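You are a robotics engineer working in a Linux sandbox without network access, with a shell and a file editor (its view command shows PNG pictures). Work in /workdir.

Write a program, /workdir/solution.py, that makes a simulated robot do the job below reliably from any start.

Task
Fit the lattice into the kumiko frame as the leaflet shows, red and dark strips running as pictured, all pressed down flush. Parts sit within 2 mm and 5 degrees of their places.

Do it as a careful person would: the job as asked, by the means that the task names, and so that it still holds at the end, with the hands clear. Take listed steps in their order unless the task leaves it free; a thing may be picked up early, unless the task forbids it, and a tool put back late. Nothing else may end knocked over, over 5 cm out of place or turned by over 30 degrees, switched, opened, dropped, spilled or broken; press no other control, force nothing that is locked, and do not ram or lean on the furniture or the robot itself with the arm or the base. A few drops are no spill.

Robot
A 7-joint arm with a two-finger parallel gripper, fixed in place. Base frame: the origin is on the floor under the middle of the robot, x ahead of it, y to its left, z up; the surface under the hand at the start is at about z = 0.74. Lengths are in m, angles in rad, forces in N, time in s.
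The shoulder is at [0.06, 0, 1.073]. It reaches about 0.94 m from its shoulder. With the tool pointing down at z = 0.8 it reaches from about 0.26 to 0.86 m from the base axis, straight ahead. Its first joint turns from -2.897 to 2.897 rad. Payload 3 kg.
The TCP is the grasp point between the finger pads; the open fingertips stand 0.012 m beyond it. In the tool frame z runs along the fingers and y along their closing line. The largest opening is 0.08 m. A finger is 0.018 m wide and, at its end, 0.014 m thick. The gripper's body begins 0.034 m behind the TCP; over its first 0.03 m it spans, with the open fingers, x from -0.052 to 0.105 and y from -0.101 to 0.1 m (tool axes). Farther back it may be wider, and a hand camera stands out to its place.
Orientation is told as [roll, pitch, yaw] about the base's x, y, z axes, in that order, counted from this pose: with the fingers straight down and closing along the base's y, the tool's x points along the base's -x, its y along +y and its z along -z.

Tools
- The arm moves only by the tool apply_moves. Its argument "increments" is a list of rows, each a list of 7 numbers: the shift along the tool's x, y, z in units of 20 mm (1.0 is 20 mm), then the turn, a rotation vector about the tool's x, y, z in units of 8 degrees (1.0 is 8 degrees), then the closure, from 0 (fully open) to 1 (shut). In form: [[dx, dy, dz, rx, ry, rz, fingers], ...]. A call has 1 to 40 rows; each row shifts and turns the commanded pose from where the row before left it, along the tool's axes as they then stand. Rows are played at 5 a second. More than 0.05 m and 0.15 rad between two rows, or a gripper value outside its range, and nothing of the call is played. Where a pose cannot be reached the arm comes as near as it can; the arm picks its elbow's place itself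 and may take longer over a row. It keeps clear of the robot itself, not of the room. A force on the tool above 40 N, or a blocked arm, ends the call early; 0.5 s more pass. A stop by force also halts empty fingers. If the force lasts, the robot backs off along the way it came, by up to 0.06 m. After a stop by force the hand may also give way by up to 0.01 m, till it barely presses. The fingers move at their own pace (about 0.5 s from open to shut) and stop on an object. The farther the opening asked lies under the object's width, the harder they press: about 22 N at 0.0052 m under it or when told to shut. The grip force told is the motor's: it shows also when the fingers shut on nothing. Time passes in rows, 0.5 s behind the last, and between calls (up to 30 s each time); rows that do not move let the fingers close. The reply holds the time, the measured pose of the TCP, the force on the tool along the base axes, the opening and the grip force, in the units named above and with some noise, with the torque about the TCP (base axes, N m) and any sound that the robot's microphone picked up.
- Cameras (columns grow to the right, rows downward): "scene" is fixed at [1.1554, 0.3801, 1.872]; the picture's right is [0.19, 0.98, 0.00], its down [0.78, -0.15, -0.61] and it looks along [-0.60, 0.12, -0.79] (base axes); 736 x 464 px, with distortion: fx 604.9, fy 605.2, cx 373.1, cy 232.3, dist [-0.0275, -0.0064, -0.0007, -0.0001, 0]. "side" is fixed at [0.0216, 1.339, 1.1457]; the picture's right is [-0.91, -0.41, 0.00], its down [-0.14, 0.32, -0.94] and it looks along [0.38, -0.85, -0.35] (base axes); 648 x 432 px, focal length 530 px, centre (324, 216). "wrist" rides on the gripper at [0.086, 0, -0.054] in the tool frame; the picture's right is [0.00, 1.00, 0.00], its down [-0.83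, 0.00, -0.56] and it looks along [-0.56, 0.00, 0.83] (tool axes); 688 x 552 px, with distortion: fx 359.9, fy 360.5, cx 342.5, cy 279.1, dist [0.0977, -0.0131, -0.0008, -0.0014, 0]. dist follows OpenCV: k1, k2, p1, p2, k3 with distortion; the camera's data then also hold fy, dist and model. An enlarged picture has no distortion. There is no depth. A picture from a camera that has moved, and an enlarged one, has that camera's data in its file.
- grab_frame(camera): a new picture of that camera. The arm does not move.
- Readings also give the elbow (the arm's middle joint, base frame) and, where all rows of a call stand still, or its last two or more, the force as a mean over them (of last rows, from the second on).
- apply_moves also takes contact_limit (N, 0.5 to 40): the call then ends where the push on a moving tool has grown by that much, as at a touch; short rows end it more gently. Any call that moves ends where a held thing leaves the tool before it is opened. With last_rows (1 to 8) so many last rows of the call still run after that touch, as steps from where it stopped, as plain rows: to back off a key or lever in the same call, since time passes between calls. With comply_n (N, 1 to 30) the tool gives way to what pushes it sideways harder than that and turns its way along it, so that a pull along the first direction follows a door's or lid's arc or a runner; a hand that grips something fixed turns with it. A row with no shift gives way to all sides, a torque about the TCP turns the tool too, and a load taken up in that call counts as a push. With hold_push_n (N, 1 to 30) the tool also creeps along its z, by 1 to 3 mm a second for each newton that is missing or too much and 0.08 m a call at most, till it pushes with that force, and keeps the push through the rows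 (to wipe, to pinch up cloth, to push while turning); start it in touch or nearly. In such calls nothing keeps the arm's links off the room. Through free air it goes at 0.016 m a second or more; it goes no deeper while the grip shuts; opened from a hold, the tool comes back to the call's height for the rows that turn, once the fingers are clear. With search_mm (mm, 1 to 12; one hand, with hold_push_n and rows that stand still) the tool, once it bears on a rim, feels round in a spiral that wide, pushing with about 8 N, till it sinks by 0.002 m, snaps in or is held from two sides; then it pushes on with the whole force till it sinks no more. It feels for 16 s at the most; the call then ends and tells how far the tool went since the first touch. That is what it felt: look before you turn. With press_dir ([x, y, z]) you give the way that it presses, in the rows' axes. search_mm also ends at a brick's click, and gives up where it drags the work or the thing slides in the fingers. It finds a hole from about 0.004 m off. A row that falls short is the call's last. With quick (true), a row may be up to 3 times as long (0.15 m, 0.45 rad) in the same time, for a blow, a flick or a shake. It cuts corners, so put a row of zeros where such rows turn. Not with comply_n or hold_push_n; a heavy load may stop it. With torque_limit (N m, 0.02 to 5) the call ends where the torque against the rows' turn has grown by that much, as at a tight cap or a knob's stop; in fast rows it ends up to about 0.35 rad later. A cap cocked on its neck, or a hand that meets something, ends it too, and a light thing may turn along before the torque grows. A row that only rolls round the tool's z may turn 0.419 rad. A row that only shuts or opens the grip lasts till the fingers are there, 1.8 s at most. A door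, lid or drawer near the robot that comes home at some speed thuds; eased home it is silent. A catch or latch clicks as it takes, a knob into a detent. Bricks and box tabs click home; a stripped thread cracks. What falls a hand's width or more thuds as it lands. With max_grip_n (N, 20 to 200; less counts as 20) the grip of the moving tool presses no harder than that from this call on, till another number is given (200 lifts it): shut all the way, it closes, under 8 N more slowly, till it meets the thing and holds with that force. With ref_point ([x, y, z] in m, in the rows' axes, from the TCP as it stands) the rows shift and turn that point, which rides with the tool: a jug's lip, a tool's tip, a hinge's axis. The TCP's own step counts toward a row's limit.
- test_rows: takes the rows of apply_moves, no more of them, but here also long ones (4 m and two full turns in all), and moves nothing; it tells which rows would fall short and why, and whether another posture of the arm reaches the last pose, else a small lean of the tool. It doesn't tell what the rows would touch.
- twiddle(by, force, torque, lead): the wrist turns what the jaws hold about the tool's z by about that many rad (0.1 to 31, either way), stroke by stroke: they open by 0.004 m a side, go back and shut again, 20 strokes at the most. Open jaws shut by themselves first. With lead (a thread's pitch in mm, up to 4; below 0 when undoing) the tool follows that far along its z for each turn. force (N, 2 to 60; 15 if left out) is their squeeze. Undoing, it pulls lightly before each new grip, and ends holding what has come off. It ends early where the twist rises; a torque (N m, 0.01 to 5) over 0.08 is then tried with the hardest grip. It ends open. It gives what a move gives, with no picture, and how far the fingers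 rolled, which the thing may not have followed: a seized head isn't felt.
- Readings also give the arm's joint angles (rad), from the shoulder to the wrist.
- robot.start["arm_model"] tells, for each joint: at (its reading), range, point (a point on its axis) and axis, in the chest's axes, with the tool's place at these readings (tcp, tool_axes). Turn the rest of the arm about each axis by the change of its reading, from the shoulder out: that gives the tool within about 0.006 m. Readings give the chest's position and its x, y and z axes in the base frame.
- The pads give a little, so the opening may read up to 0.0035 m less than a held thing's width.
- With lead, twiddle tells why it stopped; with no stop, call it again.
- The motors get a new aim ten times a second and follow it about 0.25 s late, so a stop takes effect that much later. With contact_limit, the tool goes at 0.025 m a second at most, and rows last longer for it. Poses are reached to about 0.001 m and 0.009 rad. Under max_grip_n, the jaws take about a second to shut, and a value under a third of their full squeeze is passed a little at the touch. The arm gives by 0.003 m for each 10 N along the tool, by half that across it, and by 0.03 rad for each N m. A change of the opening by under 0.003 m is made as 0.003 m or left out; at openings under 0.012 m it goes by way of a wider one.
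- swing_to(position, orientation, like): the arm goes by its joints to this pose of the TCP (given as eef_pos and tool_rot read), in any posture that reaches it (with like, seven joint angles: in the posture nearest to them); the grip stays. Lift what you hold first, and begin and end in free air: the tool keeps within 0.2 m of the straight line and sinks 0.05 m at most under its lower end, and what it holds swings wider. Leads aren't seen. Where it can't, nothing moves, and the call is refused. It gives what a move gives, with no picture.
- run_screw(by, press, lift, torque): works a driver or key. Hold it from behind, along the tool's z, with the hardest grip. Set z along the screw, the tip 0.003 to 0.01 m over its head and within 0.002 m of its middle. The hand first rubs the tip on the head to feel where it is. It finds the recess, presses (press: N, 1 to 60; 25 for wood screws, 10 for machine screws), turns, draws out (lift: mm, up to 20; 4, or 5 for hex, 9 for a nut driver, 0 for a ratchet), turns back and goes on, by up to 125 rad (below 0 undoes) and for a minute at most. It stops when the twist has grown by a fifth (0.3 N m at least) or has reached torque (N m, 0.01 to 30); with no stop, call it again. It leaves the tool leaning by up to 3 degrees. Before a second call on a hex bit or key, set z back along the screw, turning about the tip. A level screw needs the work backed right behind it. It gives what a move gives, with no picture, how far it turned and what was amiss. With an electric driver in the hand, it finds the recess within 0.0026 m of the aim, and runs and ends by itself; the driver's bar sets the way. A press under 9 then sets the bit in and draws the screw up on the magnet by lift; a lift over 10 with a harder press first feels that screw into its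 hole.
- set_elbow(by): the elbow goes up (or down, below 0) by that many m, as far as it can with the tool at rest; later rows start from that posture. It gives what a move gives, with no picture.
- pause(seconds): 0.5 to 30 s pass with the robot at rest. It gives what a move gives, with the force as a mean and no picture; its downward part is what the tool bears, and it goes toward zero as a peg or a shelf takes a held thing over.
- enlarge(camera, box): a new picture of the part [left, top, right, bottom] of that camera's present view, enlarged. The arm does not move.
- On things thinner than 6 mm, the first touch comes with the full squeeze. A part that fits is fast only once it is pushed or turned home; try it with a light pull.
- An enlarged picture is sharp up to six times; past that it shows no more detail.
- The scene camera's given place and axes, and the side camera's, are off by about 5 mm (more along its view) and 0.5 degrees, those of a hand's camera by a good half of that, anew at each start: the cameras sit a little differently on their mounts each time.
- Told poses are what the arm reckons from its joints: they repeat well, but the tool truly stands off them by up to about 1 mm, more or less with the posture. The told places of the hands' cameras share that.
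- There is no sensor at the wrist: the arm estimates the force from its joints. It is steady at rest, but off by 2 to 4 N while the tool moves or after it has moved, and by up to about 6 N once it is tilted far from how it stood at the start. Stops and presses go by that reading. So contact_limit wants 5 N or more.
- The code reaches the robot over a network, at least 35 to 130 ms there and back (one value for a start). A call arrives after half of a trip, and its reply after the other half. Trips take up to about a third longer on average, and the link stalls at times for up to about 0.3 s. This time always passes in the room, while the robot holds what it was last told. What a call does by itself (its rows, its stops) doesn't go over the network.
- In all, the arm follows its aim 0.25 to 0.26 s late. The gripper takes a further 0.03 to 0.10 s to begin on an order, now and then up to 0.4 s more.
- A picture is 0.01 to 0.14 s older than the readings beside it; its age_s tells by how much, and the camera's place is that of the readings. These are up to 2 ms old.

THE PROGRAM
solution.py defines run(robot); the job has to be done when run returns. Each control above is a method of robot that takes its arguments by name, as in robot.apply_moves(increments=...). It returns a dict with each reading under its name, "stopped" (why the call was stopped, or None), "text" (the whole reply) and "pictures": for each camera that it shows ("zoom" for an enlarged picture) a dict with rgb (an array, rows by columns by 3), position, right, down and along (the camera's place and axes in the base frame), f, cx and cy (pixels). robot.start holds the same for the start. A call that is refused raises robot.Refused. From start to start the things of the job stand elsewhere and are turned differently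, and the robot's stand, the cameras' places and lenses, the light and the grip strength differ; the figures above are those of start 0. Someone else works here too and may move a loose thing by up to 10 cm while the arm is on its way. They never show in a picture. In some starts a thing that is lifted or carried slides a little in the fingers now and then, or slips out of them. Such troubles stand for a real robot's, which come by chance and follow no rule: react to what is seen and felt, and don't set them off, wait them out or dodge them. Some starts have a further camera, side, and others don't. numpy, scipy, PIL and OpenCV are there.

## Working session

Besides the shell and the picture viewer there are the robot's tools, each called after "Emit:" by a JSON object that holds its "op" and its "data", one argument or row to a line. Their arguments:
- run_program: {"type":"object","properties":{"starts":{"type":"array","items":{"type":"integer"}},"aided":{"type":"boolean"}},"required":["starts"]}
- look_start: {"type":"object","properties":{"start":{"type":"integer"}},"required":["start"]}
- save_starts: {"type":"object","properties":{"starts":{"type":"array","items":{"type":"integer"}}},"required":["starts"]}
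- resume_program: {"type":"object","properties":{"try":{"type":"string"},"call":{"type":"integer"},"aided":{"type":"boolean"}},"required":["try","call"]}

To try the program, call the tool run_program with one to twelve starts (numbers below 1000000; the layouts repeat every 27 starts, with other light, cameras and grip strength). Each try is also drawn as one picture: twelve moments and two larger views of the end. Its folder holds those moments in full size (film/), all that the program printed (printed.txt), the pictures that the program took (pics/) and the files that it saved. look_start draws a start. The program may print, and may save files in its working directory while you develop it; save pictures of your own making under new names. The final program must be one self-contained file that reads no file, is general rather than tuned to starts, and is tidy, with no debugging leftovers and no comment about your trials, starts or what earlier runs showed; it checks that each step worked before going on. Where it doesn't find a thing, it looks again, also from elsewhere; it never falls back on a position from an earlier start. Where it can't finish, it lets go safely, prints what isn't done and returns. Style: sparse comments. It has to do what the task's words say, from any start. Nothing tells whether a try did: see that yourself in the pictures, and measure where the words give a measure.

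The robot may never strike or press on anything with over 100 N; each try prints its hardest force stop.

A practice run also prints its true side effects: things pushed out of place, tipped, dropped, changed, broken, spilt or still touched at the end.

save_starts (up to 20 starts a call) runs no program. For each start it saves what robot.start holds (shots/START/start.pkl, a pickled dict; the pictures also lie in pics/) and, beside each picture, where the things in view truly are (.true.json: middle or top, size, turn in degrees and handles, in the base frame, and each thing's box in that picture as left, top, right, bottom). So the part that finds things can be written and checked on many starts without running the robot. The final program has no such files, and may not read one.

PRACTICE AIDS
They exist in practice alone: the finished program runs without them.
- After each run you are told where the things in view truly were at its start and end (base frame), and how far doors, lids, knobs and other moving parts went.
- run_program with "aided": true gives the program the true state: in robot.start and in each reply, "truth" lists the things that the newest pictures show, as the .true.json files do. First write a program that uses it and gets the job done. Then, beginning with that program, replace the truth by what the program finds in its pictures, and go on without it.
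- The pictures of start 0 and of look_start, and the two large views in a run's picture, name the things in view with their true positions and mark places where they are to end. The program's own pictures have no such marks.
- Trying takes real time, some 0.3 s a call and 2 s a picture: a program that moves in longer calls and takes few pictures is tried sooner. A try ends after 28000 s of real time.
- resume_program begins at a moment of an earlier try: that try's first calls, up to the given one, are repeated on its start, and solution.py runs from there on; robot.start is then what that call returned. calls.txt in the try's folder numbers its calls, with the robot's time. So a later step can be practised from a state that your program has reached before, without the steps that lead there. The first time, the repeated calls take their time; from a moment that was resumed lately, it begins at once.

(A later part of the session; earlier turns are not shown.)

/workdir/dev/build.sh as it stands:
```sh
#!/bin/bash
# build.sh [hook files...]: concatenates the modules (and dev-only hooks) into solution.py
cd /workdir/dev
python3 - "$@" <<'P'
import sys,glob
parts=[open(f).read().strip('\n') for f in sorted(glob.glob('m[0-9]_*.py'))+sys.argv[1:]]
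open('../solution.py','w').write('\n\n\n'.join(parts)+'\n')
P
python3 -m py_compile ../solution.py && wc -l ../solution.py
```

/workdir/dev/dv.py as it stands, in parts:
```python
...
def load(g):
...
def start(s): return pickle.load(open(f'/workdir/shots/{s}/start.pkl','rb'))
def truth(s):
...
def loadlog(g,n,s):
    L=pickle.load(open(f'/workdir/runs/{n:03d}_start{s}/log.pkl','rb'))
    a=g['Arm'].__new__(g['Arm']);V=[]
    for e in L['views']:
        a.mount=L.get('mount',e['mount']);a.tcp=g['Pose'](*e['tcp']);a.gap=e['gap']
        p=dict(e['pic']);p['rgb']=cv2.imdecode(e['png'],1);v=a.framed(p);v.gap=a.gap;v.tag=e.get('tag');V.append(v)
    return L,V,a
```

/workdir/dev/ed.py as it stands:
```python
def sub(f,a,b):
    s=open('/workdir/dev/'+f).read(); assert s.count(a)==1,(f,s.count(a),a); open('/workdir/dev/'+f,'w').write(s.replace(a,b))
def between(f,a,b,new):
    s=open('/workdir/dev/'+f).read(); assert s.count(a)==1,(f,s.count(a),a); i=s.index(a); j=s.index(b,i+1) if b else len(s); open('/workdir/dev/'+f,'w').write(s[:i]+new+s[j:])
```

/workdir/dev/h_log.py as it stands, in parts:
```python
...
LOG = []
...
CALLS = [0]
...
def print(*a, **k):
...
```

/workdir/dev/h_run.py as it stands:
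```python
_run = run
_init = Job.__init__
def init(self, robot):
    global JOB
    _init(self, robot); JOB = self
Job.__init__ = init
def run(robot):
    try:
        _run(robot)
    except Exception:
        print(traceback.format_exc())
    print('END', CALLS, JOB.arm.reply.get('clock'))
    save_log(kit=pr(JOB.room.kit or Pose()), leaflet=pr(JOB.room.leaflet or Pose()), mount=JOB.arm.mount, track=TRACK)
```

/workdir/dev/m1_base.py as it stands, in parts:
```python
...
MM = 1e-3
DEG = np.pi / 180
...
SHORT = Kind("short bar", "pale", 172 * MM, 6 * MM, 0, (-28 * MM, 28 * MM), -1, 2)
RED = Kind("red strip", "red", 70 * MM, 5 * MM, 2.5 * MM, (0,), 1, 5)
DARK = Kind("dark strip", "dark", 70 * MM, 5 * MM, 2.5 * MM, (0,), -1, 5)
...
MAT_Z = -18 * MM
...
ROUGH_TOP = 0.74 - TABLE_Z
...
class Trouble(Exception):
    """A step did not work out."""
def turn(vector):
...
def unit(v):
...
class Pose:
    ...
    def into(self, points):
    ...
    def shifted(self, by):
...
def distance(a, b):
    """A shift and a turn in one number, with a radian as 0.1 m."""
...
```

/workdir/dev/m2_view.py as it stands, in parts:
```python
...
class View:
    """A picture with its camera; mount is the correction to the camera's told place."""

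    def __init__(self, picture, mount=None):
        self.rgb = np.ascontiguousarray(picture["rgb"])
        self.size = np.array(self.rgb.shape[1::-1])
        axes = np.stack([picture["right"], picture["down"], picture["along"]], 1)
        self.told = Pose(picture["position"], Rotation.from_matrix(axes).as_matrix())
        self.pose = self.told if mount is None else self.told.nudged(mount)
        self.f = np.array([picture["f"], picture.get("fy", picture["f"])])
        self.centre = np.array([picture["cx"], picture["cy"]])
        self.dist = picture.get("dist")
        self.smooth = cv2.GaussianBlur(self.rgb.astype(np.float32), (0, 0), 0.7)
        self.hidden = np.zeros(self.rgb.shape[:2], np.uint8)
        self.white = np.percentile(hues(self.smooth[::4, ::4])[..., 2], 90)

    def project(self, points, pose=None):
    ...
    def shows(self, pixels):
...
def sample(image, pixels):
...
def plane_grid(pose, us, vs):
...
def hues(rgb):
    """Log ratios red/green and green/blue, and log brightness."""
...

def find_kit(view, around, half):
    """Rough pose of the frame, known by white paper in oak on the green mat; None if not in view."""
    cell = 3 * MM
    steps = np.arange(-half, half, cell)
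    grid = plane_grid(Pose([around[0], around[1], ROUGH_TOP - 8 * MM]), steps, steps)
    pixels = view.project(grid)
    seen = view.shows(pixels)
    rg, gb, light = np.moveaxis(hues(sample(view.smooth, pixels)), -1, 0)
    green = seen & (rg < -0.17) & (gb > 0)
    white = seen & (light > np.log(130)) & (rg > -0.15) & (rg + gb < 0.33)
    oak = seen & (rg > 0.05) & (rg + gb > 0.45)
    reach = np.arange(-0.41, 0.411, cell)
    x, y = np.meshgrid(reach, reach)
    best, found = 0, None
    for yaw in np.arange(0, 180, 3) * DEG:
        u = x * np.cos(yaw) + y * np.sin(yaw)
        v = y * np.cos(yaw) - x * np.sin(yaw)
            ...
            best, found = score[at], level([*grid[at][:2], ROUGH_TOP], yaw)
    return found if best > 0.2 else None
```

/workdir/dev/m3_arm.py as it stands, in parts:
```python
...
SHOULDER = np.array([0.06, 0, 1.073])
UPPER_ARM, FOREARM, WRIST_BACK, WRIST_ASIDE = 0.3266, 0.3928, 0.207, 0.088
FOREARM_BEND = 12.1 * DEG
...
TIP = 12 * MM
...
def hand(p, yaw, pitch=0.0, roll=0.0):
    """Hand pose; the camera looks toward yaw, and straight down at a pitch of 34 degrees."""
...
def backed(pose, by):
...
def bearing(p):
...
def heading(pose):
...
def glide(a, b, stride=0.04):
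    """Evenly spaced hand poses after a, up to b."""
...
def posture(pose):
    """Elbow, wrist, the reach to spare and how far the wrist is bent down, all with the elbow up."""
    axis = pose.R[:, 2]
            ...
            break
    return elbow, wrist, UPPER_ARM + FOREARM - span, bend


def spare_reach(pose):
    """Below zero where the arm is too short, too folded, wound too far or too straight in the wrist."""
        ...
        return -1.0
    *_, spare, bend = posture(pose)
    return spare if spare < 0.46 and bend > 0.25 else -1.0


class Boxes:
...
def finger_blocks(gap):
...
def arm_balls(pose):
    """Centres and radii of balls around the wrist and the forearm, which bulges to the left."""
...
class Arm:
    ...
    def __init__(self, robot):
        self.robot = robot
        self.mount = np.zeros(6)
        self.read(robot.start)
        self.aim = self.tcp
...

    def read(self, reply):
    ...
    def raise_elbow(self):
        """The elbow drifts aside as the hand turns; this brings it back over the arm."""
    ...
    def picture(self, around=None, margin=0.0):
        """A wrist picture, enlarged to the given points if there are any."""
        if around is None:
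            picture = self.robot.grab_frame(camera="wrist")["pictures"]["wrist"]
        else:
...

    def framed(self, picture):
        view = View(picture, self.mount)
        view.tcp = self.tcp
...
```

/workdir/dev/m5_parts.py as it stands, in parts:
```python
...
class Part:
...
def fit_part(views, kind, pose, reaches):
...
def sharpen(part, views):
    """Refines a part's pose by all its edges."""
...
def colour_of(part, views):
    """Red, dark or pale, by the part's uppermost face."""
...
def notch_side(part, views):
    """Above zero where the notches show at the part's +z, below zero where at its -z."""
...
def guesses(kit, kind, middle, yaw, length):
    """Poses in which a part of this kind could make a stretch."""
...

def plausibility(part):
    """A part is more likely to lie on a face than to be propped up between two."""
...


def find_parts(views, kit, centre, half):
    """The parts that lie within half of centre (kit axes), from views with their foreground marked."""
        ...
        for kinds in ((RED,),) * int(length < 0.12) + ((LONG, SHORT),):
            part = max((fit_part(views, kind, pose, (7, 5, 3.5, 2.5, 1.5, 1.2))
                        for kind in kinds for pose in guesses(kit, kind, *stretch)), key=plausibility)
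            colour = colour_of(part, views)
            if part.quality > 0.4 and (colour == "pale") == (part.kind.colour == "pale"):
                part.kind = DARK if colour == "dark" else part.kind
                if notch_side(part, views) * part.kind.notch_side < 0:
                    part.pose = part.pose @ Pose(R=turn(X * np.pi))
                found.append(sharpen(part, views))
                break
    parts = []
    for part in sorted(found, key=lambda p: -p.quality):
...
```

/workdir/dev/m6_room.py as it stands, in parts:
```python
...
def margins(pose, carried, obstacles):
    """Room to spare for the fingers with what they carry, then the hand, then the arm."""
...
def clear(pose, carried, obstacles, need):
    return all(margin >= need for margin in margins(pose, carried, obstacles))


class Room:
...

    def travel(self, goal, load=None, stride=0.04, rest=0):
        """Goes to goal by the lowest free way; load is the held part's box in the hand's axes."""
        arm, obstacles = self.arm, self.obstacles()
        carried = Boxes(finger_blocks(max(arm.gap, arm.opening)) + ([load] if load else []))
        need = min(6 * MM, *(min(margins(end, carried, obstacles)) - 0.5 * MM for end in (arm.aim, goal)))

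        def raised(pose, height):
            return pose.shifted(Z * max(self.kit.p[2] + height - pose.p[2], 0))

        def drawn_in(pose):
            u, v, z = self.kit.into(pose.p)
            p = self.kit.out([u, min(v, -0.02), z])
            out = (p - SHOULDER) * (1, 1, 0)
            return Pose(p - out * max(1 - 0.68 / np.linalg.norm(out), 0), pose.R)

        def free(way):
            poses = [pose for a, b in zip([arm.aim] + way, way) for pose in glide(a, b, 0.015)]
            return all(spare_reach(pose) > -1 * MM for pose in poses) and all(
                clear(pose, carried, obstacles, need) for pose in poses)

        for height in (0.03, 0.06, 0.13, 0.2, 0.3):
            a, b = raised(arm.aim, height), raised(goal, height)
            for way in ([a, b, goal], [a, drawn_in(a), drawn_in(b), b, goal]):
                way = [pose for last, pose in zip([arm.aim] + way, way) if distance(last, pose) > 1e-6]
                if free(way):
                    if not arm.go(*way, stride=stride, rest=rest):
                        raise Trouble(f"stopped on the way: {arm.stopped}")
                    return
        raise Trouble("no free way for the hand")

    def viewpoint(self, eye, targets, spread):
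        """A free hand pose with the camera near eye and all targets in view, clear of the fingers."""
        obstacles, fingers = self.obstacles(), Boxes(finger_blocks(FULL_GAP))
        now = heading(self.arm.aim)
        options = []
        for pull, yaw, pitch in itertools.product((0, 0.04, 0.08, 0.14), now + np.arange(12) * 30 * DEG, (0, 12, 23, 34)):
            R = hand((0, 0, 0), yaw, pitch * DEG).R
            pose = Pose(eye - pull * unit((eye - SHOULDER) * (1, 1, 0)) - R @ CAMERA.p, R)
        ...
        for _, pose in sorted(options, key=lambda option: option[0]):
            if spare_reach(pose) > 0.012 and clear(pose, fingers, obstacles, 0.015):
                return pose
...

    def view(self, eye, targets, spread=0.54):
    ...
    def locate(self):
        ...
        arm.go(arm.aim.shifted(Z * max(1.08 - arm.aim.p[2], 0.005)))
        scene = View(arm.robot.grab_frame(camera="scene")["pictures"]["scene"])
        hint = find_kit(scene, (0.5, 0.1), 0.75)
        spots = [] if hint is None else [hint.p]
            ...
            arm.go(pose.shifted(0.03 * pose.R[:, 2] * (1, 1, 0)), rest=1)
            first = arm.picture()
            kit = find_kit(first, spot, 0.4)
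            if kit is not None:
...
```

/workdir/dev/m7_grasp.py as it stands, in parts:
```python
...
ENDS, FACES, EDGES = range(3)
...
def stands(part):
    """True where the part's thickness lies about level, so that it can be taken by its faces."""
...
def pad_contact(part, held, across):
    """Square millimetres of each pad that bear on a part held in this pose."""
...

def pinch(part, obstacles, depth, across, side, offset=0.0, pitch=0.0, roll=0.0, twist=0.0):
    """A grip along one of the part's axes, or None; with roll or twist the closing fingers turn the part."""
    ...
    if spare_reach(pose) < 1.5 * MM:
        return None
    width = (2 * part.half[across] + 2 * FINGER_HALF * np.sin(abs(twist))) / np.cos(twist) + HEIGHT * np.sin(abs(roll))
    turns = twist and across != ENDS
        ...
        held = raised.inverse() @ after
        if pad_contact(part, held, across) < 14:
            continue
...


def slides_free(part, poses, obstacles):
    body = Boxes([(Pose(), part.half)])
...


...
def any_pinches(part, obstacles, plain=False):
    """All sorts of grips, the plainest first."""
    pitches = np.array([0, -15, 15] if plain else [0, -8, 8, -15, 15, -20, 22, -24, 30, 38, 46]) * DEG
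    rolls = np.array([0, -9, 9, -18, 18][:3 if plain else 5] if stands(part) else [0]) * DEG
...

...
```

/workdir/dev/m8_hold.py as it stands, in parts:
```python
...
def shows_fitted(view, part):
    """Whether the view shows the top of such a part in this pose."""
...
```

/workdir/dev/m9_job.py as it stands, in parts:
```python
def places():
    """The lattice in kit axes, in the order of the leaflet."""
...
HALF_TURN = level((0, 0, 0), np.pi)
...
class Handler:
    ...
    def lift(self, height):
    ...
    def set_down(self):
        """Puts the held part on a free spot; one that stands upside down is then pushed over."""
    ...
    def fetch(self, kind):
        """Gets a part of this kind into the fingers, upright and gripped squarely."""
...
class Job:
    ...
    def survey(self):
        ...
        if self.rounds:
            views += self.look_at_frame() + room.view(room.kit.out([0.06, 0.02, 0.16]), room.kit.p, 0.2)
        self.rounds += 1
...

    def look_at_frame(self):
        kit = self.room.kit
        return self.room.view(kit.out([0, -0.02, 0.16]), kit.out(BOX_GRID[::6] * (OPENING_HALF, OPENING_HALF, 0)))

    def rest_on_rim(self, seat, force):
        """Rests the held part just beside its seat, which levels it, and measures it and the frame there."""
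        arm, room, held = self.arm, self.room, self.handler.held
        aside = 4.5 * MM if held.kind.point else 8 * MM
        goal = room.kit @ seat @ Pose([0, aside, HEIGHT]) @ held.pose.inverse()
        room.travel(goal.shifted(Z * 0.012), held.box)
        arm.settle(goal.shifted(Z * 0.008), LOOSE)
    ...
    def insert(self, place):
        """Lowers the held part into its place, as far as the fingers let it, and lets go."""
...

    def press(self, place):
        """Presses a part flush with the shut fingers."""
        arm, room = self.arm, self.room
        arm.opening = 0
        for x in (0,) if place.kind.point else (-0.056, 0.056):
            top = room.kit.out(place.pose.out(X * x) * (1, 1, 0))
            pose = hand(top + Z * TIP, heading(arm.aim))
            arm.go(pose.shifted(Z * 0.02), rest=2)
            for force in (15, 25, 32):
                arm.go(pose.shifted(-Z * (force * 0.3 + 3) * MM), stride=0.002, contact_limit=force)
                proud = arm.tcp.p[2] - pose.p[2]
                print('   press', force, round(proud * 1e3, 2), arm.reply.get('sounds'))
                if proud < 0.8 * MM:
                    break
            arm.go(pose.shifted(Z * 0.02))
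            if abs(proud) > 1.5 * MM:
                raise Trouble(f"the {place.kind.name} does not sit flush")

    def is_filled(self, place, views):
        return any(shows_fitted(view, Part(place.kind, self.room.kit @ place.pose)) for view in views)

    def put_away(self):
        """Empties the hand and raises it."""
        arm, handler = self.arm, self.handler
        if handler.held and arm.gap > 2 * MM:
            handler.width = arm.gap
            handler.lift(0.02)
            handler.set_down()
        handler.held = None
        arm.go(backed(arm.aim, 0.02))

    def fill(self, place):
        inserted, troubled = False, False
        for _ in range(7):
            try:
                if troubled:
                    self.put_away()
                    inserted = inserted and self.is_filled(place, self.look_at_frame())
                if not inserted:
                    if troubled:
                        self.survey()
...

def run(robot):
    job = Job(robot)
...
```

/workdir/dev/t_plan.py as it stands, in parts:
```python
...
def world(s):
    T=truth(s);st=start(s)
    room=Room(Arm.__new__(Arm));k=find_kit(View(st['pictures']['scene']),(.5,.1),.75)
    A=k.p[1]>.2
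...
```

```bash
cd /workdir/dev; python3 - <<'P'
from ed import *
# colour balance
sub('m2_view.py','''    """A picture with its camera; mount is the correction to the camera's told place."""

    def __init__(self, picture, mount=None):''','''    """A picture with its camera; mount corrects the camera's told place, gains its colour cast."""

    def __init__(self, picture, mount=None, gains=1):''')
sub('m2_view.py','cv2.GaussianBlur(self.rgb.astype(np.float32), (0, 0), 0.7)','cv2.GaussianBlur((self.rgb * gains).astype(np.float32), (0, 0), 0.7)')
sub('m2_view.py','''def find_kit(view, around, half):''','''def balancing_gains(view, around, half):
    """Colour gains that give the mat, the greenest thing on the table, its usual hue."""
    steps = np.linspace(-half, half, 150)
    pixels = view.project(plane_grid(Pose([around[0], around[1], ROUGH_TOP + MAT_Z]), steps, steps))
    own = hues(sample(view.smooth, pixels))[view.shows(pixels)]
    own = own[own[:, 2] > np.log(45)]
    if len(own) < 100:
        return np.ones(3)
    mat = own[own[:, 0] < np.percentile(own[:, 0], 4) + 0.07]
    rg, gb = np.clip(np.median(mat[:, :2], 0) - MAT_HUE, -0.13, 0.13)
    return np.exp([-rg, 0, gb])


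def find_kit(view, around, half):''')
sub('m2_view.py','''    green = seen & (rg < -0.17) & (gb > 0)
    white = seen & (light > np.log(130)) & (rg > -0.15) & (rg + gb < 0.33)
    oak = seen & (rg > 0.05) & (rg + gb > 0.45)''','''    green = seen & (rg < -0.12) & (gb > 0)
    white = seen & (light > np.log(130)) & (rg > -0.15) & (rg + gb < 0.3)
    oak = seen & (rg > 0.02) & (rg + gb > 0.33)''')
sub('m1_base.py','LABEL = ','MAT_HUE = np.array([-0.22, 0.18])\nLABEL = ')
sub('m3_arm.py','''        self.mount = np.zeros(6)
''','''        self.mount, self.gains = np.zeros(6), np.ones(3)
''')
sub('m3_arm.py','View(picture, self.mount)','View(picture, self.mount, self.gains)')
sub('dv.py',"a.gap=e['gap']\n","a.gap=e['gap'];a.gains=L.get('gains',np.ones(3))\n")
sub('h_run.py','mount=JOB.arm.mount,','mount=JOB.arm.mount, gains=JOB.arm.gains,')
P
cat > t_kit.py <<'P'
from dv import *
load(globals())
src=open('m2_view.py').read()
exec(src[src.index('def find_kit'):].replace('return found if best > 0.2 else None','return found,best'))
def go(p,around,half):
    g=balancing_gains(View(p),around,half);k,sc=find_kit(View(p,gains=g),around,half);return g,k,sc
for s in range(27):
    g,k,sc=go(start(s)['pictures']['scene'],(.5,.1),.75)
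    fr=[t for t in truth(s) if 'frame' in t['name']]
    print(s,np.log(g)[::2],round(sc,2),(k.p-fr[0]['centre'])[:2] if fr else k.p,end=' | ' if s%2==0 else '\n')
print()
for d in sorted(glob.glob('/workdir/runs/0*/pics')):
    fs=sorted(glob.glob(d+'/00[4-9]_wrist.png'))
    if not fs or int(d.split('/')[3][:3]) not in (9,10,18): continue
    p=json.load(open(fs[0][:-3]+'json'));p['rgb']=cv2.imread(fs[0])[:,:,::-1].copy()
    s=int(d.split('start')[1].split('/')[0]);fr=[t for t in truth(s) if 'frame' in t['name']]
    c=fr[0]['centre'] if fr else (.45,.5)
    g,k,sc=go(p,c,.4);print(d[14:-5],np.log(g)[::2],round(sc,2),(k.p[:2]-c[:2]))
P
python3 t_kit.py
```

```text
0 [-0.021  0.004] 0.95 [ 0.01  -0.004] | 1 [-0.005  0.001] 1.02 [ 0.008 -0.008]
2 [0.032 0.002] 0.91 [0.019 0.009] | 3 [-0.005 -0.032] 1.02 [0.548 0.433 0.767]
4 [-0.011  0.004] 0.93 [-0.006  0.009] | 5 [ 0.036 -0.046] 0.92 [ 0.704 -0.059  0.767]
6 [ 0.007 -0.039] 1.01 [ 0.716 -0.02   0.767] | 7 [ 0.005 -0.011] 1.03 [0.56  0.424 0.767]
8 [ 0.043 -0.048] 0.89 [ 0.01  -0.016] | 9 [-0.037  0.018] 1.02 [0.47  0.502 0.767]
10 [ 0.009 -0.077] 0.97 [0.003 0.   ] | 11 [ 0.03  -0.037] 0.94 [ 0.665 -0.029  0.767]
12 [ 0.024 -0.019] 0.98 [ 0.007 -0.003] | 13 [ 0.002 -0.028] 0.97 [0.488 0.49  0.767]
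14 [ 0.015 -0.023] 0.9 [0.006 0.002] | 15 [-0.01  -0.012] 0.97 [0.008 0.007]
16 [ 0.001 -0.008] 0.99 [0.004 0.   ] | 17 [-0.019  0.   ] 1.03 [ 0.003 -0.001]
18 [-0.015  0.075] 1.06 [0.548 0.418 0.767] | 19 [ 0.043 -0.036] 0.9 [ 0.012 -0.004]
20 [ 0.057 -0.032] 1.02 [ 0.009 -0.003] | 21 [-0.032  0.016] 1.03 [ 0.009 -0.003]
22 [ 0.064 -0.041] 0.93 [-0.015 -0.004] | 23 [ 0.009 -0.054] 0.96 [ 0.008 -0.005]
24 [-0.019 -0.001] 0.97 [ 0.015 -0.001] | 25 [0.004 0.018] 0.94 [0.009 0.008]
26 [ 0.054 -0.06 ] 0.93 [0.476 0.499 0.767] | 
009_start10 [ 0.006 -0.033] 0.99 [0.002 0.008]
009_start18 [-0.007 -0.023] 0.9 [ 0.089 -0.073]
010_start29 [ 0.    -0.019] 0.91 [ 0.002 -0.001]
010_start30 [-0.006 -0.003] 0.93 [ 0.092 -0.076]
010_start36 [ 0.047 -0.047] 1.0 [ 0.023 -0.007]
010_start43 [ 0.036 -0.011] 0.96 [0.005 0.002]
010_start48 [-0.023 -0.015] 0.97 [0.005 0.002]
010_start49 [ 0.003 -0.017] 0.89 [ 0.002 -0.004]
010_start51 [ 0.011 -0.031] 0.98 [ 0.005 -0.001]
010_start53 [ 0.059 -0.036] 0.94 [ 0.026 -0.004]
018_start12 [-0.023  0.039] 0.99 [0.002 0.005]
018_start16 [-0.056  0.009] 0.97 [0.002 0.002]
018_start19 [ 0.011 -0.006] 0.93 [0.008 0.002]
018_start2 [0.026 0.   ] 0.9 [-0.001 -0.004]
```

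```bash
cd /workdir/dev; python3 - <<'P'
from ed import *
sub('m2_view.py','best > 0.2 else','best > 0.4 else')
# parts
between('m5_parts.py','def plausibility','def find_parts','''def plausibility(part, length):
    """A part is likely to lie on a face rather than between two, and to be as long as its stretch."""
    propped = abs(part.pose.R[2, 1] * part.pose.R[2, 2])
    return part.quality - 0.3 * propped - 10 * min(abs(part.kind.length + 4 * MM - length), 0.014)


def right_way_up(part, views):
    """Turns the part over if its notches say so; a standing part needs clear evidence to be upside down."""
    lean = 0.6 * part.pose.R[2, 2]
    if notch_side(part, views) * part.kind.notch_side + lean < 0:
        part.pose = part.pose @ Pose(R=turn(X * np.pi))
    return part


''')
between('m5_parts.py','            part = max((fit_part','    parts = []','''            part = max((fit_part(views, kind, pose, (7, 5, 3.5, 2.5, 1.5, 1.2))
                        for kind in kinds for pose in guesses(kit, kind, *stretch)), key=lambda p: plausibility(p, length))
            colour = colour_of(part, views)
            if part.quality > 0.35 and (colour == "pale") == (part.kind.colour == "pale"):
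                part.kind = DARK if colour == "dark" else part.kind
                found.append(sharpen(right_way_up(part, views), views))
                break
''')
# arm
sub('m3_arm.py','''    """Elbow, wrist, the reach to spare and how far the wrist is bent down, all with the elbow up."""''','''    """Elbow, wrist, the reach to spare and whether the wrist is clear of its dead point, with the elbow up."""''')
sub('m3_arm.py','''    return elbow, wrist, UPPER_ARM + FOREARM - span, bend
''','''    return elbow, wrist, UPPER_ARM + FOREARM - span, bend > 0.25 or (bend > -0.2 and abs(axis @ left) < 0.1)
''')
sub('m3_arm.py','''    *_, spare, bend = posture(pose)
    return spare if spare < 0.46 and bend > 0.25 else -1.0''','''    *_, spare, supple = posture(pose)
    return spare if spare < 0.46 and supple else -1.0''')
# room
between('m6_room.py','    def travel(','    def viewpoint','''    def travel(self, goal, load=None, stride=0.04, rest=0):
        """Goes to goal by a low, free way; load is the held part's box in the hand's axes."""
        arm, obstacles = self.arm, self.obstacles()
        carried = Boxes(finger_blocks(max(arm.gap, arm.opening)) + ([load] if load else []))
        at_ends = np.min([list(margins(end, carried, obstacles)) for end in (arm.aim, goal)], 0)
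        reach = min(spare_reach(arm.aim), 0) - 1 * MM

        def raised(pose, height):
            return pose.shifted(Z * max(self.kit.p[2] + height - pose.p[2], 0))

        def upright(pose):
            return hand(pose.p, heading(pose))

        def drawn_in(pose):
            u, v, z = self.kit.into(pose.p)
            p = self.kit.out([u, min(v, -0.02), z])
            out = (p - SHOULDER) * (1, 1, 0)
            return Pose(p - out * max(1 - 0.68 / np.linalg.norm(out), 0), pose.R)

        def free(way, need):
            poses = [pose for a, b in zip([arm.aim] + way, way) for pose in glide(a, b, 0.015)]
            return all(spare_reach(pose) > reach for pose in poses) and all(clear(pose, carried, obstacles, need) for pose in poses)

        for wish, height in itertools.product(((6, 12, 30), (5, 5, 8), (2, 2, 0)), (0.03, 0.06, 0.13, 0.2, 0.3)):
            a, b = raised(arm.aim, height), raised(goal, height)
            need = np.minimum(np.array(wish) * MM, at_ends - np.array([0.5, 1, 3]) * MM)
            for middle in ([], [drawn_in(a), drawn_in(b)], [upright(drawn_in(a)), upright(drawn_in(b))]):
                way = [a, *middle, b, goal]
                way = [pose for last, pose in zip([arm.aim] + way, way) if distance(last, pose) > 1e-6]
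                if free(way, need):
                    arm.raise_elbow()
                    if not arm.go(*way, stride=stride, rest=rest):
                        raise Trouble(f"stopped on the way: {arm.stopped}")
                    return arm.raise_elbow()
        raise Trouble("no free way for the hand")

''')
sub('m6_room.py','''    return all(margin >= need for margin in margins(pose, carried, obstacles))''','''    return all(margin >= least for margin, least in zip(margins(pose, carried, obstacles), np.broadcast_to(need, 3)))''')
sub('m6_room.py','clear(pose, fingers, obstacles, 0.015):','clear(pose, fingers, obstacles, (0.015, 0.02, 0.035)):')
sub('m6_room.py','''        scene = View(arm.robot.grab_frame(camera="scene")["pictures"]["scene"])
''','''        picture = arm.robot.grab_frame(camera="scene")["pictures"]["scene"]
        scene = View(picture, gains=balancing_gains(View(picture), (0.5, 0.1), 0.75))
''')
sub('m6_room.py','''            first = arm.picture()
            kit''','''            picture = arm.robot.grab_frame(camera="wrist")["pictures"]["wrist"]
            arm.gains = balancing_gains(View(picture), spot, 0.4)
            first = arm.framed(picture)
            kit''')
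# job
between('m9_job.py','    def look_at_frame','    def rest_on_rim','''    def look_at_frame(self):
        kit = self.room.kit
        return [view for u, v in ((-0.05, -0.04), (0, 0.03), (0.05, -0.04)) for view in self.room.view(kit.out([u, v, 0.2]), kit.p, 0.2)]

    def over(self, place, height, along=0.0):
        """The hand pose with the fingertips this high over a place."""
        pose = hand(self.room.kit.out(place.pose.out(X * along) * (1, 1, 0) + Z * (TIP + height)), (self.room.kit @ place.pose).yaw)
        return min((pose, pose @ HALF_TURN), key=lambda option: abs(heading(option) - heading(self.arm.aim)) + (spare_reach(option) < 0) * 9)

''')
sub('m9_job.py','''            views += self.look_at_frame() + room.view(room.kit.out([0.06, 0.02, 0.16]), room.kit.p, 0.2)''','''            views += self.look_at_frame()''')
between('m9_job.py','    def press(','def run(','''    def press(self, place):
        """Presses a part flush with the shut fingers."""
        arm = self.arm
        arm.opening = 0
        for along in (0,) if place.kind.point else (-0.056, 0.056):
            pose = self.over(place, 0, along)
            self.room.travel(pose.shifted(Z * 0.02), rest=2)
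            for force in (15, 25, 32):
                arm.go(pose.shifted(-Z * (force * 0.3 + 3) * MM), stride=0.002, contact_limit=force)
                proud = arm.tcp.p[2] - pose.p[2]
                print('   press', force, round(proud * 1e3, 2), arm.reply.get('sounds'))
                if proud < 0.8 * MM:
                    break
            arm.go(pose.shifted(Z * 0.02))
            if abs(proud) > 1.5 * MM:
                raise Trouble(f"the {place.kind.name} does not sit flush")

    def is_filled(self, place):
        part = Part(place.kind, self.room.kit @ place.pose)
        for height in (0.06, 0.1):
            self.room.travel(self.over(place, height), rest=1)
            if shows_fitted(self.arm.picture(), part):
                return True
        return False

    def put_away(self):
        """Empties the hand and raises it."""
        arm, handler = self.arm, self.handler
        if handler.held and arm.gap > 2 * MM:
            handler.width = arm.gap
            handler.lift(0.02)
            handler.set_down()
        handler.held = None
        arm.go(backed(arm.aim, 0.02))

    def fill(self, place):
        inserted, troubled = False, False
        for _ in range(7):
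            try:
                if troubled:
                    self.put_away()
                    inserted = inserted and self.is_filled(place)
                if not inserted:
                    if troubled:
                        self.survey()
                    self.handler.fetch(place.kind)
                    inserted = True
                    self.insert(place)
                self.press(place)
                if not self.is_filled(place):
                    raise Trouble(f"the {place.kind.name} is not seen in its place")
                self.room.fitted.append(Part(place.kind, self.room.kit @ place.pose))
                return
            except (Trouble, self.arm.robot.Refused) as trouble:
                print(f"Trying again: {trouble}.", CALLS, len(LOG))
                troubled = True
        raise Trouble(f"a {place.kind.name} could not be fitted")

    def build(self):
        self.survey()
        while self.todo:
            self.fill(self.todo[0])
            self.todo.pop(0)
        self.room.travel(self.over(places()[4], 0.15))


''')
P
python3 t_parts.py 10:29 10:30 10:53 10:36 10:43 10:49 10:51 10:48 9:18 9:10 2>&1 | cut -c1-150
```

```text
29 14 0.5 9.2
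   q [0.69 0.77 0.78 0.79 0.79 0.79 0.8  0.8  0.81 0.82 0.82 0.87 0.87 0.88]
30 14 0.5 6.6
   q [0.63 0.69 0.7  0.71 0.71 0.73 0.75 0.77 0.77 0.79 0.88 0.88 0.92 0.93]
53 14 0.4 7.5
   q [0.71 0.76 0.77 0.79 0.8  0.81 0.83 0.83 0.84 0.85 0.87 0.87 0.94 0.96]
36 15 0.5 6.3
  EXTRA dark strip [0.108 0.619 0.757] 0.5
   q [0.69 0.77 0.77 0.8  0.8  0.81 0.82 0.82 0.85 0.86 0.88 0.89 0.9  0.94]
43 14 0.5 4.7
   q [0.71 0.72 0.76 0.76 0.77 0.78 0.79 0.8  0.8  0.81 0.82 0.84 0.85 0.86]
49 14 0.5 7.7
   q [0.74 0.76 0.76 0.77 0.78 0.8  0.8  0.82 0.83 0.83 0.85 0.85 0.88 0.9 ]
51 14 0.4 6.3
   long lattice bar WRONG short bar [-1.976 -7.472 -0.984] dyaw -1.3 tilt 9/10 q 0.65
   dark walnut strip OK [-0.741 -0.054  2.791] dyaw -0.5 tilt 0/0 q 0.89
   q [0.65 0.67 0.69 0.73 0.76 0.76 0.78 0.78 0.78 0.81 0.83 0.86 0.89 0.92]
48 14 0.5 5.7
   short lattice bar OK [1.924 0.585 0.003] dyaw 0.3 tilt 3/0 q 0.57
   short lattice bar OK [0.947 0.164 0.637] dyaw 0.5 tilt 8/0 q 0.58
   dark walnut strip OK [ 2.042 -1.448 -0.112] dyaw 0.3 tilt 0/0 q 0.63
   red padauk strip OK [0.355 0.058 0.353] dyaw 0.1 tilt 1/0 q 0.60
   dark walnut strip OK [ 0.278  0.289 -0.015] dyaw 0.6 tilt 1/0 q 0.59
   dark walnut strip OK [ 1.731 -0.374  1.444] dyaw 0.1 tilt 1/0 q 0.58
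   dark walnut strip OK [ 1.595 -2.245 -2.494] dyaw -0.6 tilt 1/0 q 0.63
   q [0.57 0.58 0.58 0.59 0.6  0.63 0.63 0.65 0.65 0.77 0.77 0.78 0.78 0.78]
18 14 0.5 5.0
   q [0.71 0.73 0.73 0.73 0.77 0.77 0.81 0.82 0.82 0.82 0.84 0.86 0.86 0.86]
10 14 0.4 4.9
   red padauk strip OK [-0.039 -0.646  0.52 ] dyaw 0.0 tilt 9/0 q 0.50
   red padauk strip OK [1.201 0.063 2.471] dyaw -0.3 tilt 1/0 q 0.82
   q [0.5  0.67 0.74 0.76 0.78 0.79 0.8  0.82 0.82 0.86 0.87 0.88 0.89 0.91]
```

```bash
cd /workdir/dev; sed -i "s/k=find_kit(View(st\['pictures'\]\['scene'\]),(.5,.1),.75)/k=find_kit(View(st['pictures']['scene'],gains=balancing_gains(View(st['pictures']['scene']),(.5,.1),.75)),(.5,.1),.75)/" t_plan.py; time python3 t_plan.py
```

```text
0 1s dark t0 u0.15 v0.15 r0.58: F o0 p0 r-18 t0 shove [-27.  -8.]
1 3s dark t0 u0.30 v-0.14 r0.86: NONE
2 2s red  t0 u-0.29 v-0.15 r0.86: F o-11 p22 r0 t0
3 1s red  t0 u-0.20 v0.15 r0.55: F o-23 p22 r0 t0 shove [-27.  -7.]
4 10s long t0 u-0.13 v0.16 r0.77: F o-81 p-20 r-18 t20 shove [-43.   2.] | dark t90 u0.24 v0.18 r0.84: D o-23 p22 r0 t20
5 1s long t0 u-0.30 v0.17 r0.85: F o0 p8 r-18 t0 shove [  0. -28.]
6 7s long t0 u0.04 v0.16 r0.82: F o81 p15 r18 t20 shove [ -2. -28.] | dark t0 u0.30 v0.15 r0.86: F o-11 p8 r18 t0
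9 2s dark t0 u0.29 v-0.14 r0.86: F o23 p-15 r18 t0
10 1s dark t90 u0.30 v0.18 r0.87: NONE
12 3s red  t0 u-0.28 v-0.14 r0.84: F o0 p0 r-18 t0
13 2s dark t0 u0.35 v-0.09 r0.84: F o11 p0 r-18 t0
14 2s shor t0 u0.31 v0.16 r0.88: F o-74 p15 r-18 t0 shove [-19. -20.]
16 4s shor t0 u0.34 v0.12 r0.87: F o-37 p22 r9 t0 | red  t90 u-0.24 v0.18 r0.86: D o11 p-20 r0 t-20 | dark t0 u0.23 v0.16 r0.87: F o0 p15 r18 t0
20 2s red  t90 u-0.27 v0.18 r0.81: E o-3 p8 r0 t5
23 3s red  t0 u-0.26 v0.17 r0.52: F o-23 p22 r0 t0 shove [-23.  16.] | red  t90 u-0.29 v-0.16 r0.84: E o3 p30 r0 t0 | dark t0 u0.34 v-0.11 r0.85: F o0 p-24 r18 t-20
24 2s shor t0 u0.32 v0.17 r0.89: F o37 p-20 r-18 t0
25 1s red  t90 u-0.27 v0.20 r0.82: D o23 p-8 r0 t40
26 1s dark t0 u0.30 v-0.14 r0.86: E o0 p30 r0 t0
real	2m22.820s
user	2m22.552s
sys	0m0.500s
```

```bash
cd /workdir/dev; cat > t_far.py <<'P'
from t_plan import *
for s,kind in ((1,DARK),(10,DARK),(9,DARK),(23,DARK),(24,SHORT),(14,SHORT),(12,RED),(26,DARK)):
    room=world(s)
    p=max((p for p in room.loose if p.kind is kind),key=lambda p:np.linalg.norm((p.pose.p-SHOULDER)[:2]))
    b=bearing(p.pose.p);print(s,'r %.3f'%np.linalg.norm((p.pose.p-SHOULDER)[:2]),'z',p.pose.p[2],'axis-vs-radial %.0f'%((p.pose.yaw-b+np.pi/2)%np.pi/DEG-90),'tilt %.0f'%(p.tilt/DEG),'uv',room.kit.into(p.pose.p)[:2],'kit yaw vs radial %.0f'%((room.kit.yaw-b+np.pi/2)%np.pi/DEG-90))
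for lean in range(0,70,6):
    r=max(r for r in np.arange(.7,.95,.001) if spare_reach(hand(SHOULDER*(1,1,0)+(r,0,.763),0,-lean*DEG))>0 or spare_reach(hand(SHOULDER*(1,1,0)+(r,0,.763),0,lean*DEG))>0)
    print(lean,round(r,3),end=' | ')
P
python3 t_far.py
```

```text
1 r 0.863 z 0.756 axis-vs-radial -71 tilt 0 uv [ 0.298 -0.144] kit yaw vs radial 66
10 r 0.869 z 0.742 axis-vs-radial -58 tilt 90 uv [0.299 0.184] kit yaw vs radial -65
9 r 0.858 z 0.756 axis-vs-radial 69 tilt 0 uv [ 0.294 -0.14 ] kit yaw vs radial 66
23 r 0.854 z 0.756 axis-vs-radial 75 tilt 0 uv [ 0.342 -0.112] kit yaw vs radial 62
24 r 0.889 z 0.756 axis-vs-radial -57 tilt 0 uv [0.322 0.169] kit yaw vs radial -61
14 r 0.875 z 0.756 axis-vs-radial 75 tilt 0 uv [0.307 0.162] kit yaw vs radial -61
12 r 0.845 z 0.756 axis-vs-radial 75 tilt 0 uv [-0.285 -0.136] kit yaw vs radial -67
26 r 0.857 z 0.756 axis-vs-radial -80 tilt 0 uv [ 0.298 -0.137] kit yaw vs radial 65
0 0.799 | 6 0.819 | 12 0.837 | 18 0.853 | 24 0.866 | 30 0.877 | 36 0.885 | 42 0.89 | 48 0.891 | 54 0.89 | 60 0.884 | Traceback (most recent call last):
  File "/workdir/dev/t_far.py", line 7, in <module>
    r=max(r for r in np.arange(.7,.95,.001) if spare_reach(hand(SHOULDER*(1,1,0)+(r,0,.763),0,-lean*DEG))>0 or spare_reach(hand(SHOULDER*(1,1,0)+(r,0,.763),0,lean*DEG))>0)
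ValueError: max() iterable argument is empty
```

```bash
cd /workdir/dev; cat > t_far2.py <<'P'
from t_plan import *
for s,kind in ((1,DARK),(10,DARK)):
    room=world(s)
    p=max((p for p in room.loose if p.kind is kind),key=lambda p:np.linalg.norm((p.pose.p-SHOULDER)[:2]))
    room.loose=[p];ob=room.obstacles(but=p)
    src=open('m7_grasp.py').read();src=src[src.index('def pinch('):src.index('def slides_free')]
    src=src.replace('def pinch(','def why(').replace('        return None\n    width','        return "reach %.0f"%(spare_reach(pose)*1e3)\n    width')
    src=src.replace('        if pad_contact(part, held, across) < 14:','        if spare==5*MM and rise in(0,2.6*MM): print("      rise",rise,"pad",pad_contact(part, held, across),np.round(np.array(list(margins(raised.shifted(Z*.7*MM),Boxes(finger_blocks(gap)),obstacles)))*1e3,1))\n        if pad_contact(part, held, across) < 14:')
    exec(src)
    for side in (1,-1):
      for pitch in (22,30,38):
        for tw in (0,-10,10):
            r=why(p,ob,10.5*MM if stands(p) else p.kind.thick,ENDS,side,0,pitch*DEG,0,tw*DEG)
            if not isinstance(r,str) or int(r.split()[1])>-15: print(s,side,pitch,tw,r if isinstance(r,str) else r is not None)
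P
python3 t_far2.py
```

```text
1 1 22 0 reach -2
1 1 22 -10 reach 0
      rise 0.0 pad 32 [  4.7  19.5 -17.7]
      rise 0.0026000000000000003 pad 22 [  7.3  22.1 -15.1]
1 1 30 0 False
      rise 0.0 pad 16 [ 4.7 19.5 -8.6]
      rise 0.0026000000000000003 pad 6 [ 7.3 22.1 -6.9]
1 1 30 -10 False
      rise 0.0 pad 10 [  4.7  10.9 -10.4]
      rise 0.0026000000000000003 pad 0 [ 7.3 13.5 -8.5]
1 1 38 -10 False
10 1 22 -10 reach -13
      rise 0.0 pad 6 [ 0.2  6.  60.7]
      rise 0.0026000000000000003 pad 0 [ 2.8  8.6 63.3]
10 1 30 -10 False
      rise 0.0 pad 2 [ 0.2 -2.6 50.6]
      rise 0.0026000000000000003 pad 0 [ 1.8 -0.  53.2]
10 1 38 -10 False
```

```bash
cd /workdir/dev; python3 - <<'P'
from ed import *
between('m3_arm.py','def arm_balls','class Arm:','''def arm_balls(pose):
    """Centres and radii of balls around the wrist, the forearm, which bulges to the left, and the elbow."""
    elbow, wrist, *_ = posture(pose)
    axis = pose.R[:, 2]
    left = unit(np.cross(Z, wrist - SHOULDER))
    back = turn(left * FOREARM_BEND) @ (elbow - wrist)
    bulge = unit(np.cross(-back, axis) + 0.1 * left)
    centres = [pose.p - length * axis for length in (0.13, 0.19, 0.24)]
    centres += [wrist + t * back + s * bulge for t in (0, 0.17, 0.35) for s in (0, 0.04, 0.08)]
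    centres += [wrist + t * back for t in (0.55, 0.7, 0.85)]
    centres += [elbow + t * (wrist + 0.7 * back - elbow) + s * left for t in (0, 0.4) for s in (-0.055, 0, 0.055)]
    return np.array(centres), np.r_[[0.052] * 3, [0.058] * 18]


''')
P
cat t_arm.py; python3 t_far2.py | head -12
```

```text
from dv import *
load(globals())
out,model=pickle.load(open('/workdir/runs/020_start0/arm.pkl','rb'));ims=[]
for tcp,q,cam,p in out:
    if cam!='side': continue
    t=Pose(*tcp);v=View(p);S=3;im=cv2.resize(v.rgb[:,:,::-1],None,fx=S,fy=S,interpolation=cv2.INTER_CUBIC)
    m=v.covered([(t@a,h) for a,h in HAND_BLOCKS]).astype(np.uint8)
    for c,r in zip(*arm_balls(t)): cv2.circle(m,tuple(np.round(v.project(c)).astype(int)),int(round(r/v.pixel_size(c))),1,-1)
    m=cv2.resize(m,None,fx=S,fy=S,interpolation=cv2.INTER_NEAREST);cv2.drawContours(im,cv2.findContours(m,cv2.RETR_EXTERNAL,cv2.CHAIN_APPROX_NONE)[0],-1,(255,0,255),1)
    c=(v.project(t.p+Z*.17)*S).astype(int);im=cv2.copyMakeBorder(im,400,400,400,400,0);ims.append(im[c[1]+400-380:c[1]+400+340,c[0]+400-230:c[0]+400+400])
mont(ims,4,390)
1 1 22 0 reach -2
1 1 22 -10 reach 0
      rise 0.0 pad 32 [ 4.7 19.5 -6.8]
      rise 0.0026000000000000003 pad 22 [ 7.3 22.1 -4.1]
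1 1 30 0 False
      rise 0.0 pad 16 [ 4.7 19.5 -1.8]
      rise 0.0026000000000000003 pad 6 [ 7.3 22.1  0.7]
1 1 30 -10 False
      rise 0.0 pad 10 [ 4.7 10.9  3.9]
      rise 0.0026000000000000003 pad 0 [ 7.3 13.5  6.3]
1 1 38 -10 False
10 1 22 -10 reach -13
```

```bash
cd /workdir/dev; sed -i 's/bend > 0.25 or (bend > -0.2/bend > 0.12 or (bend > -0.2/' m3_arm.py; sed -i 's/for pitch in (22,30,38)/for pitch in (30,34,38,42)/; s/for tw in (0,-10,10)/for tw in (0,-5)/' t_far2.py; python3 t_far2.py | grep -v "rise 0.002"; python3 t_arm.py
```

```text
      rise 0.0 pad 32 [ 4.7 19.5 -6.8]
1 1 30 0 False
      rise 0.0 pad 24 [ 4.7 19.5 -3.8]
1 1 30 -5 False
1 1 34 0 True
1 1 34 -5 True
1 1 38 0 True
1 1 38 -5 True
```

View /tmp/a.png

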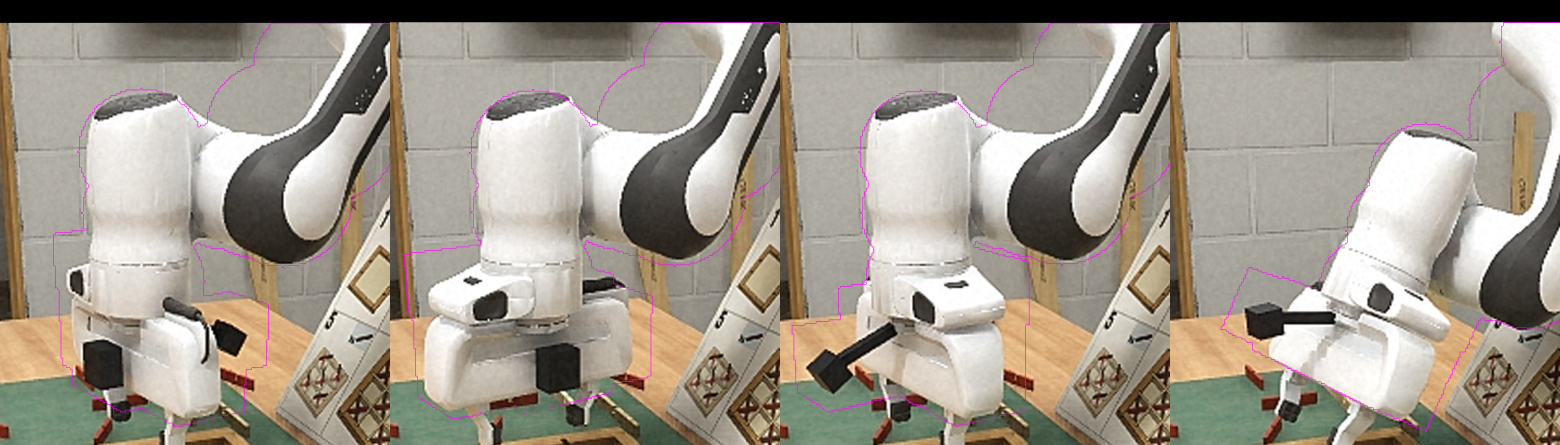

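```bash
cd /workdir/dev; sed -i 's/else \[0, -8, 8, -15, 15, -20, 22, -24, 30, 38, 46\]/else [0, -8, 8, -15, 15, -20, 22, -24, 30, 35, 40, 46]/' m7_grasp.py; ./build.sh h_log.py h_run.py
```

```text
1754 ../solution.py
```

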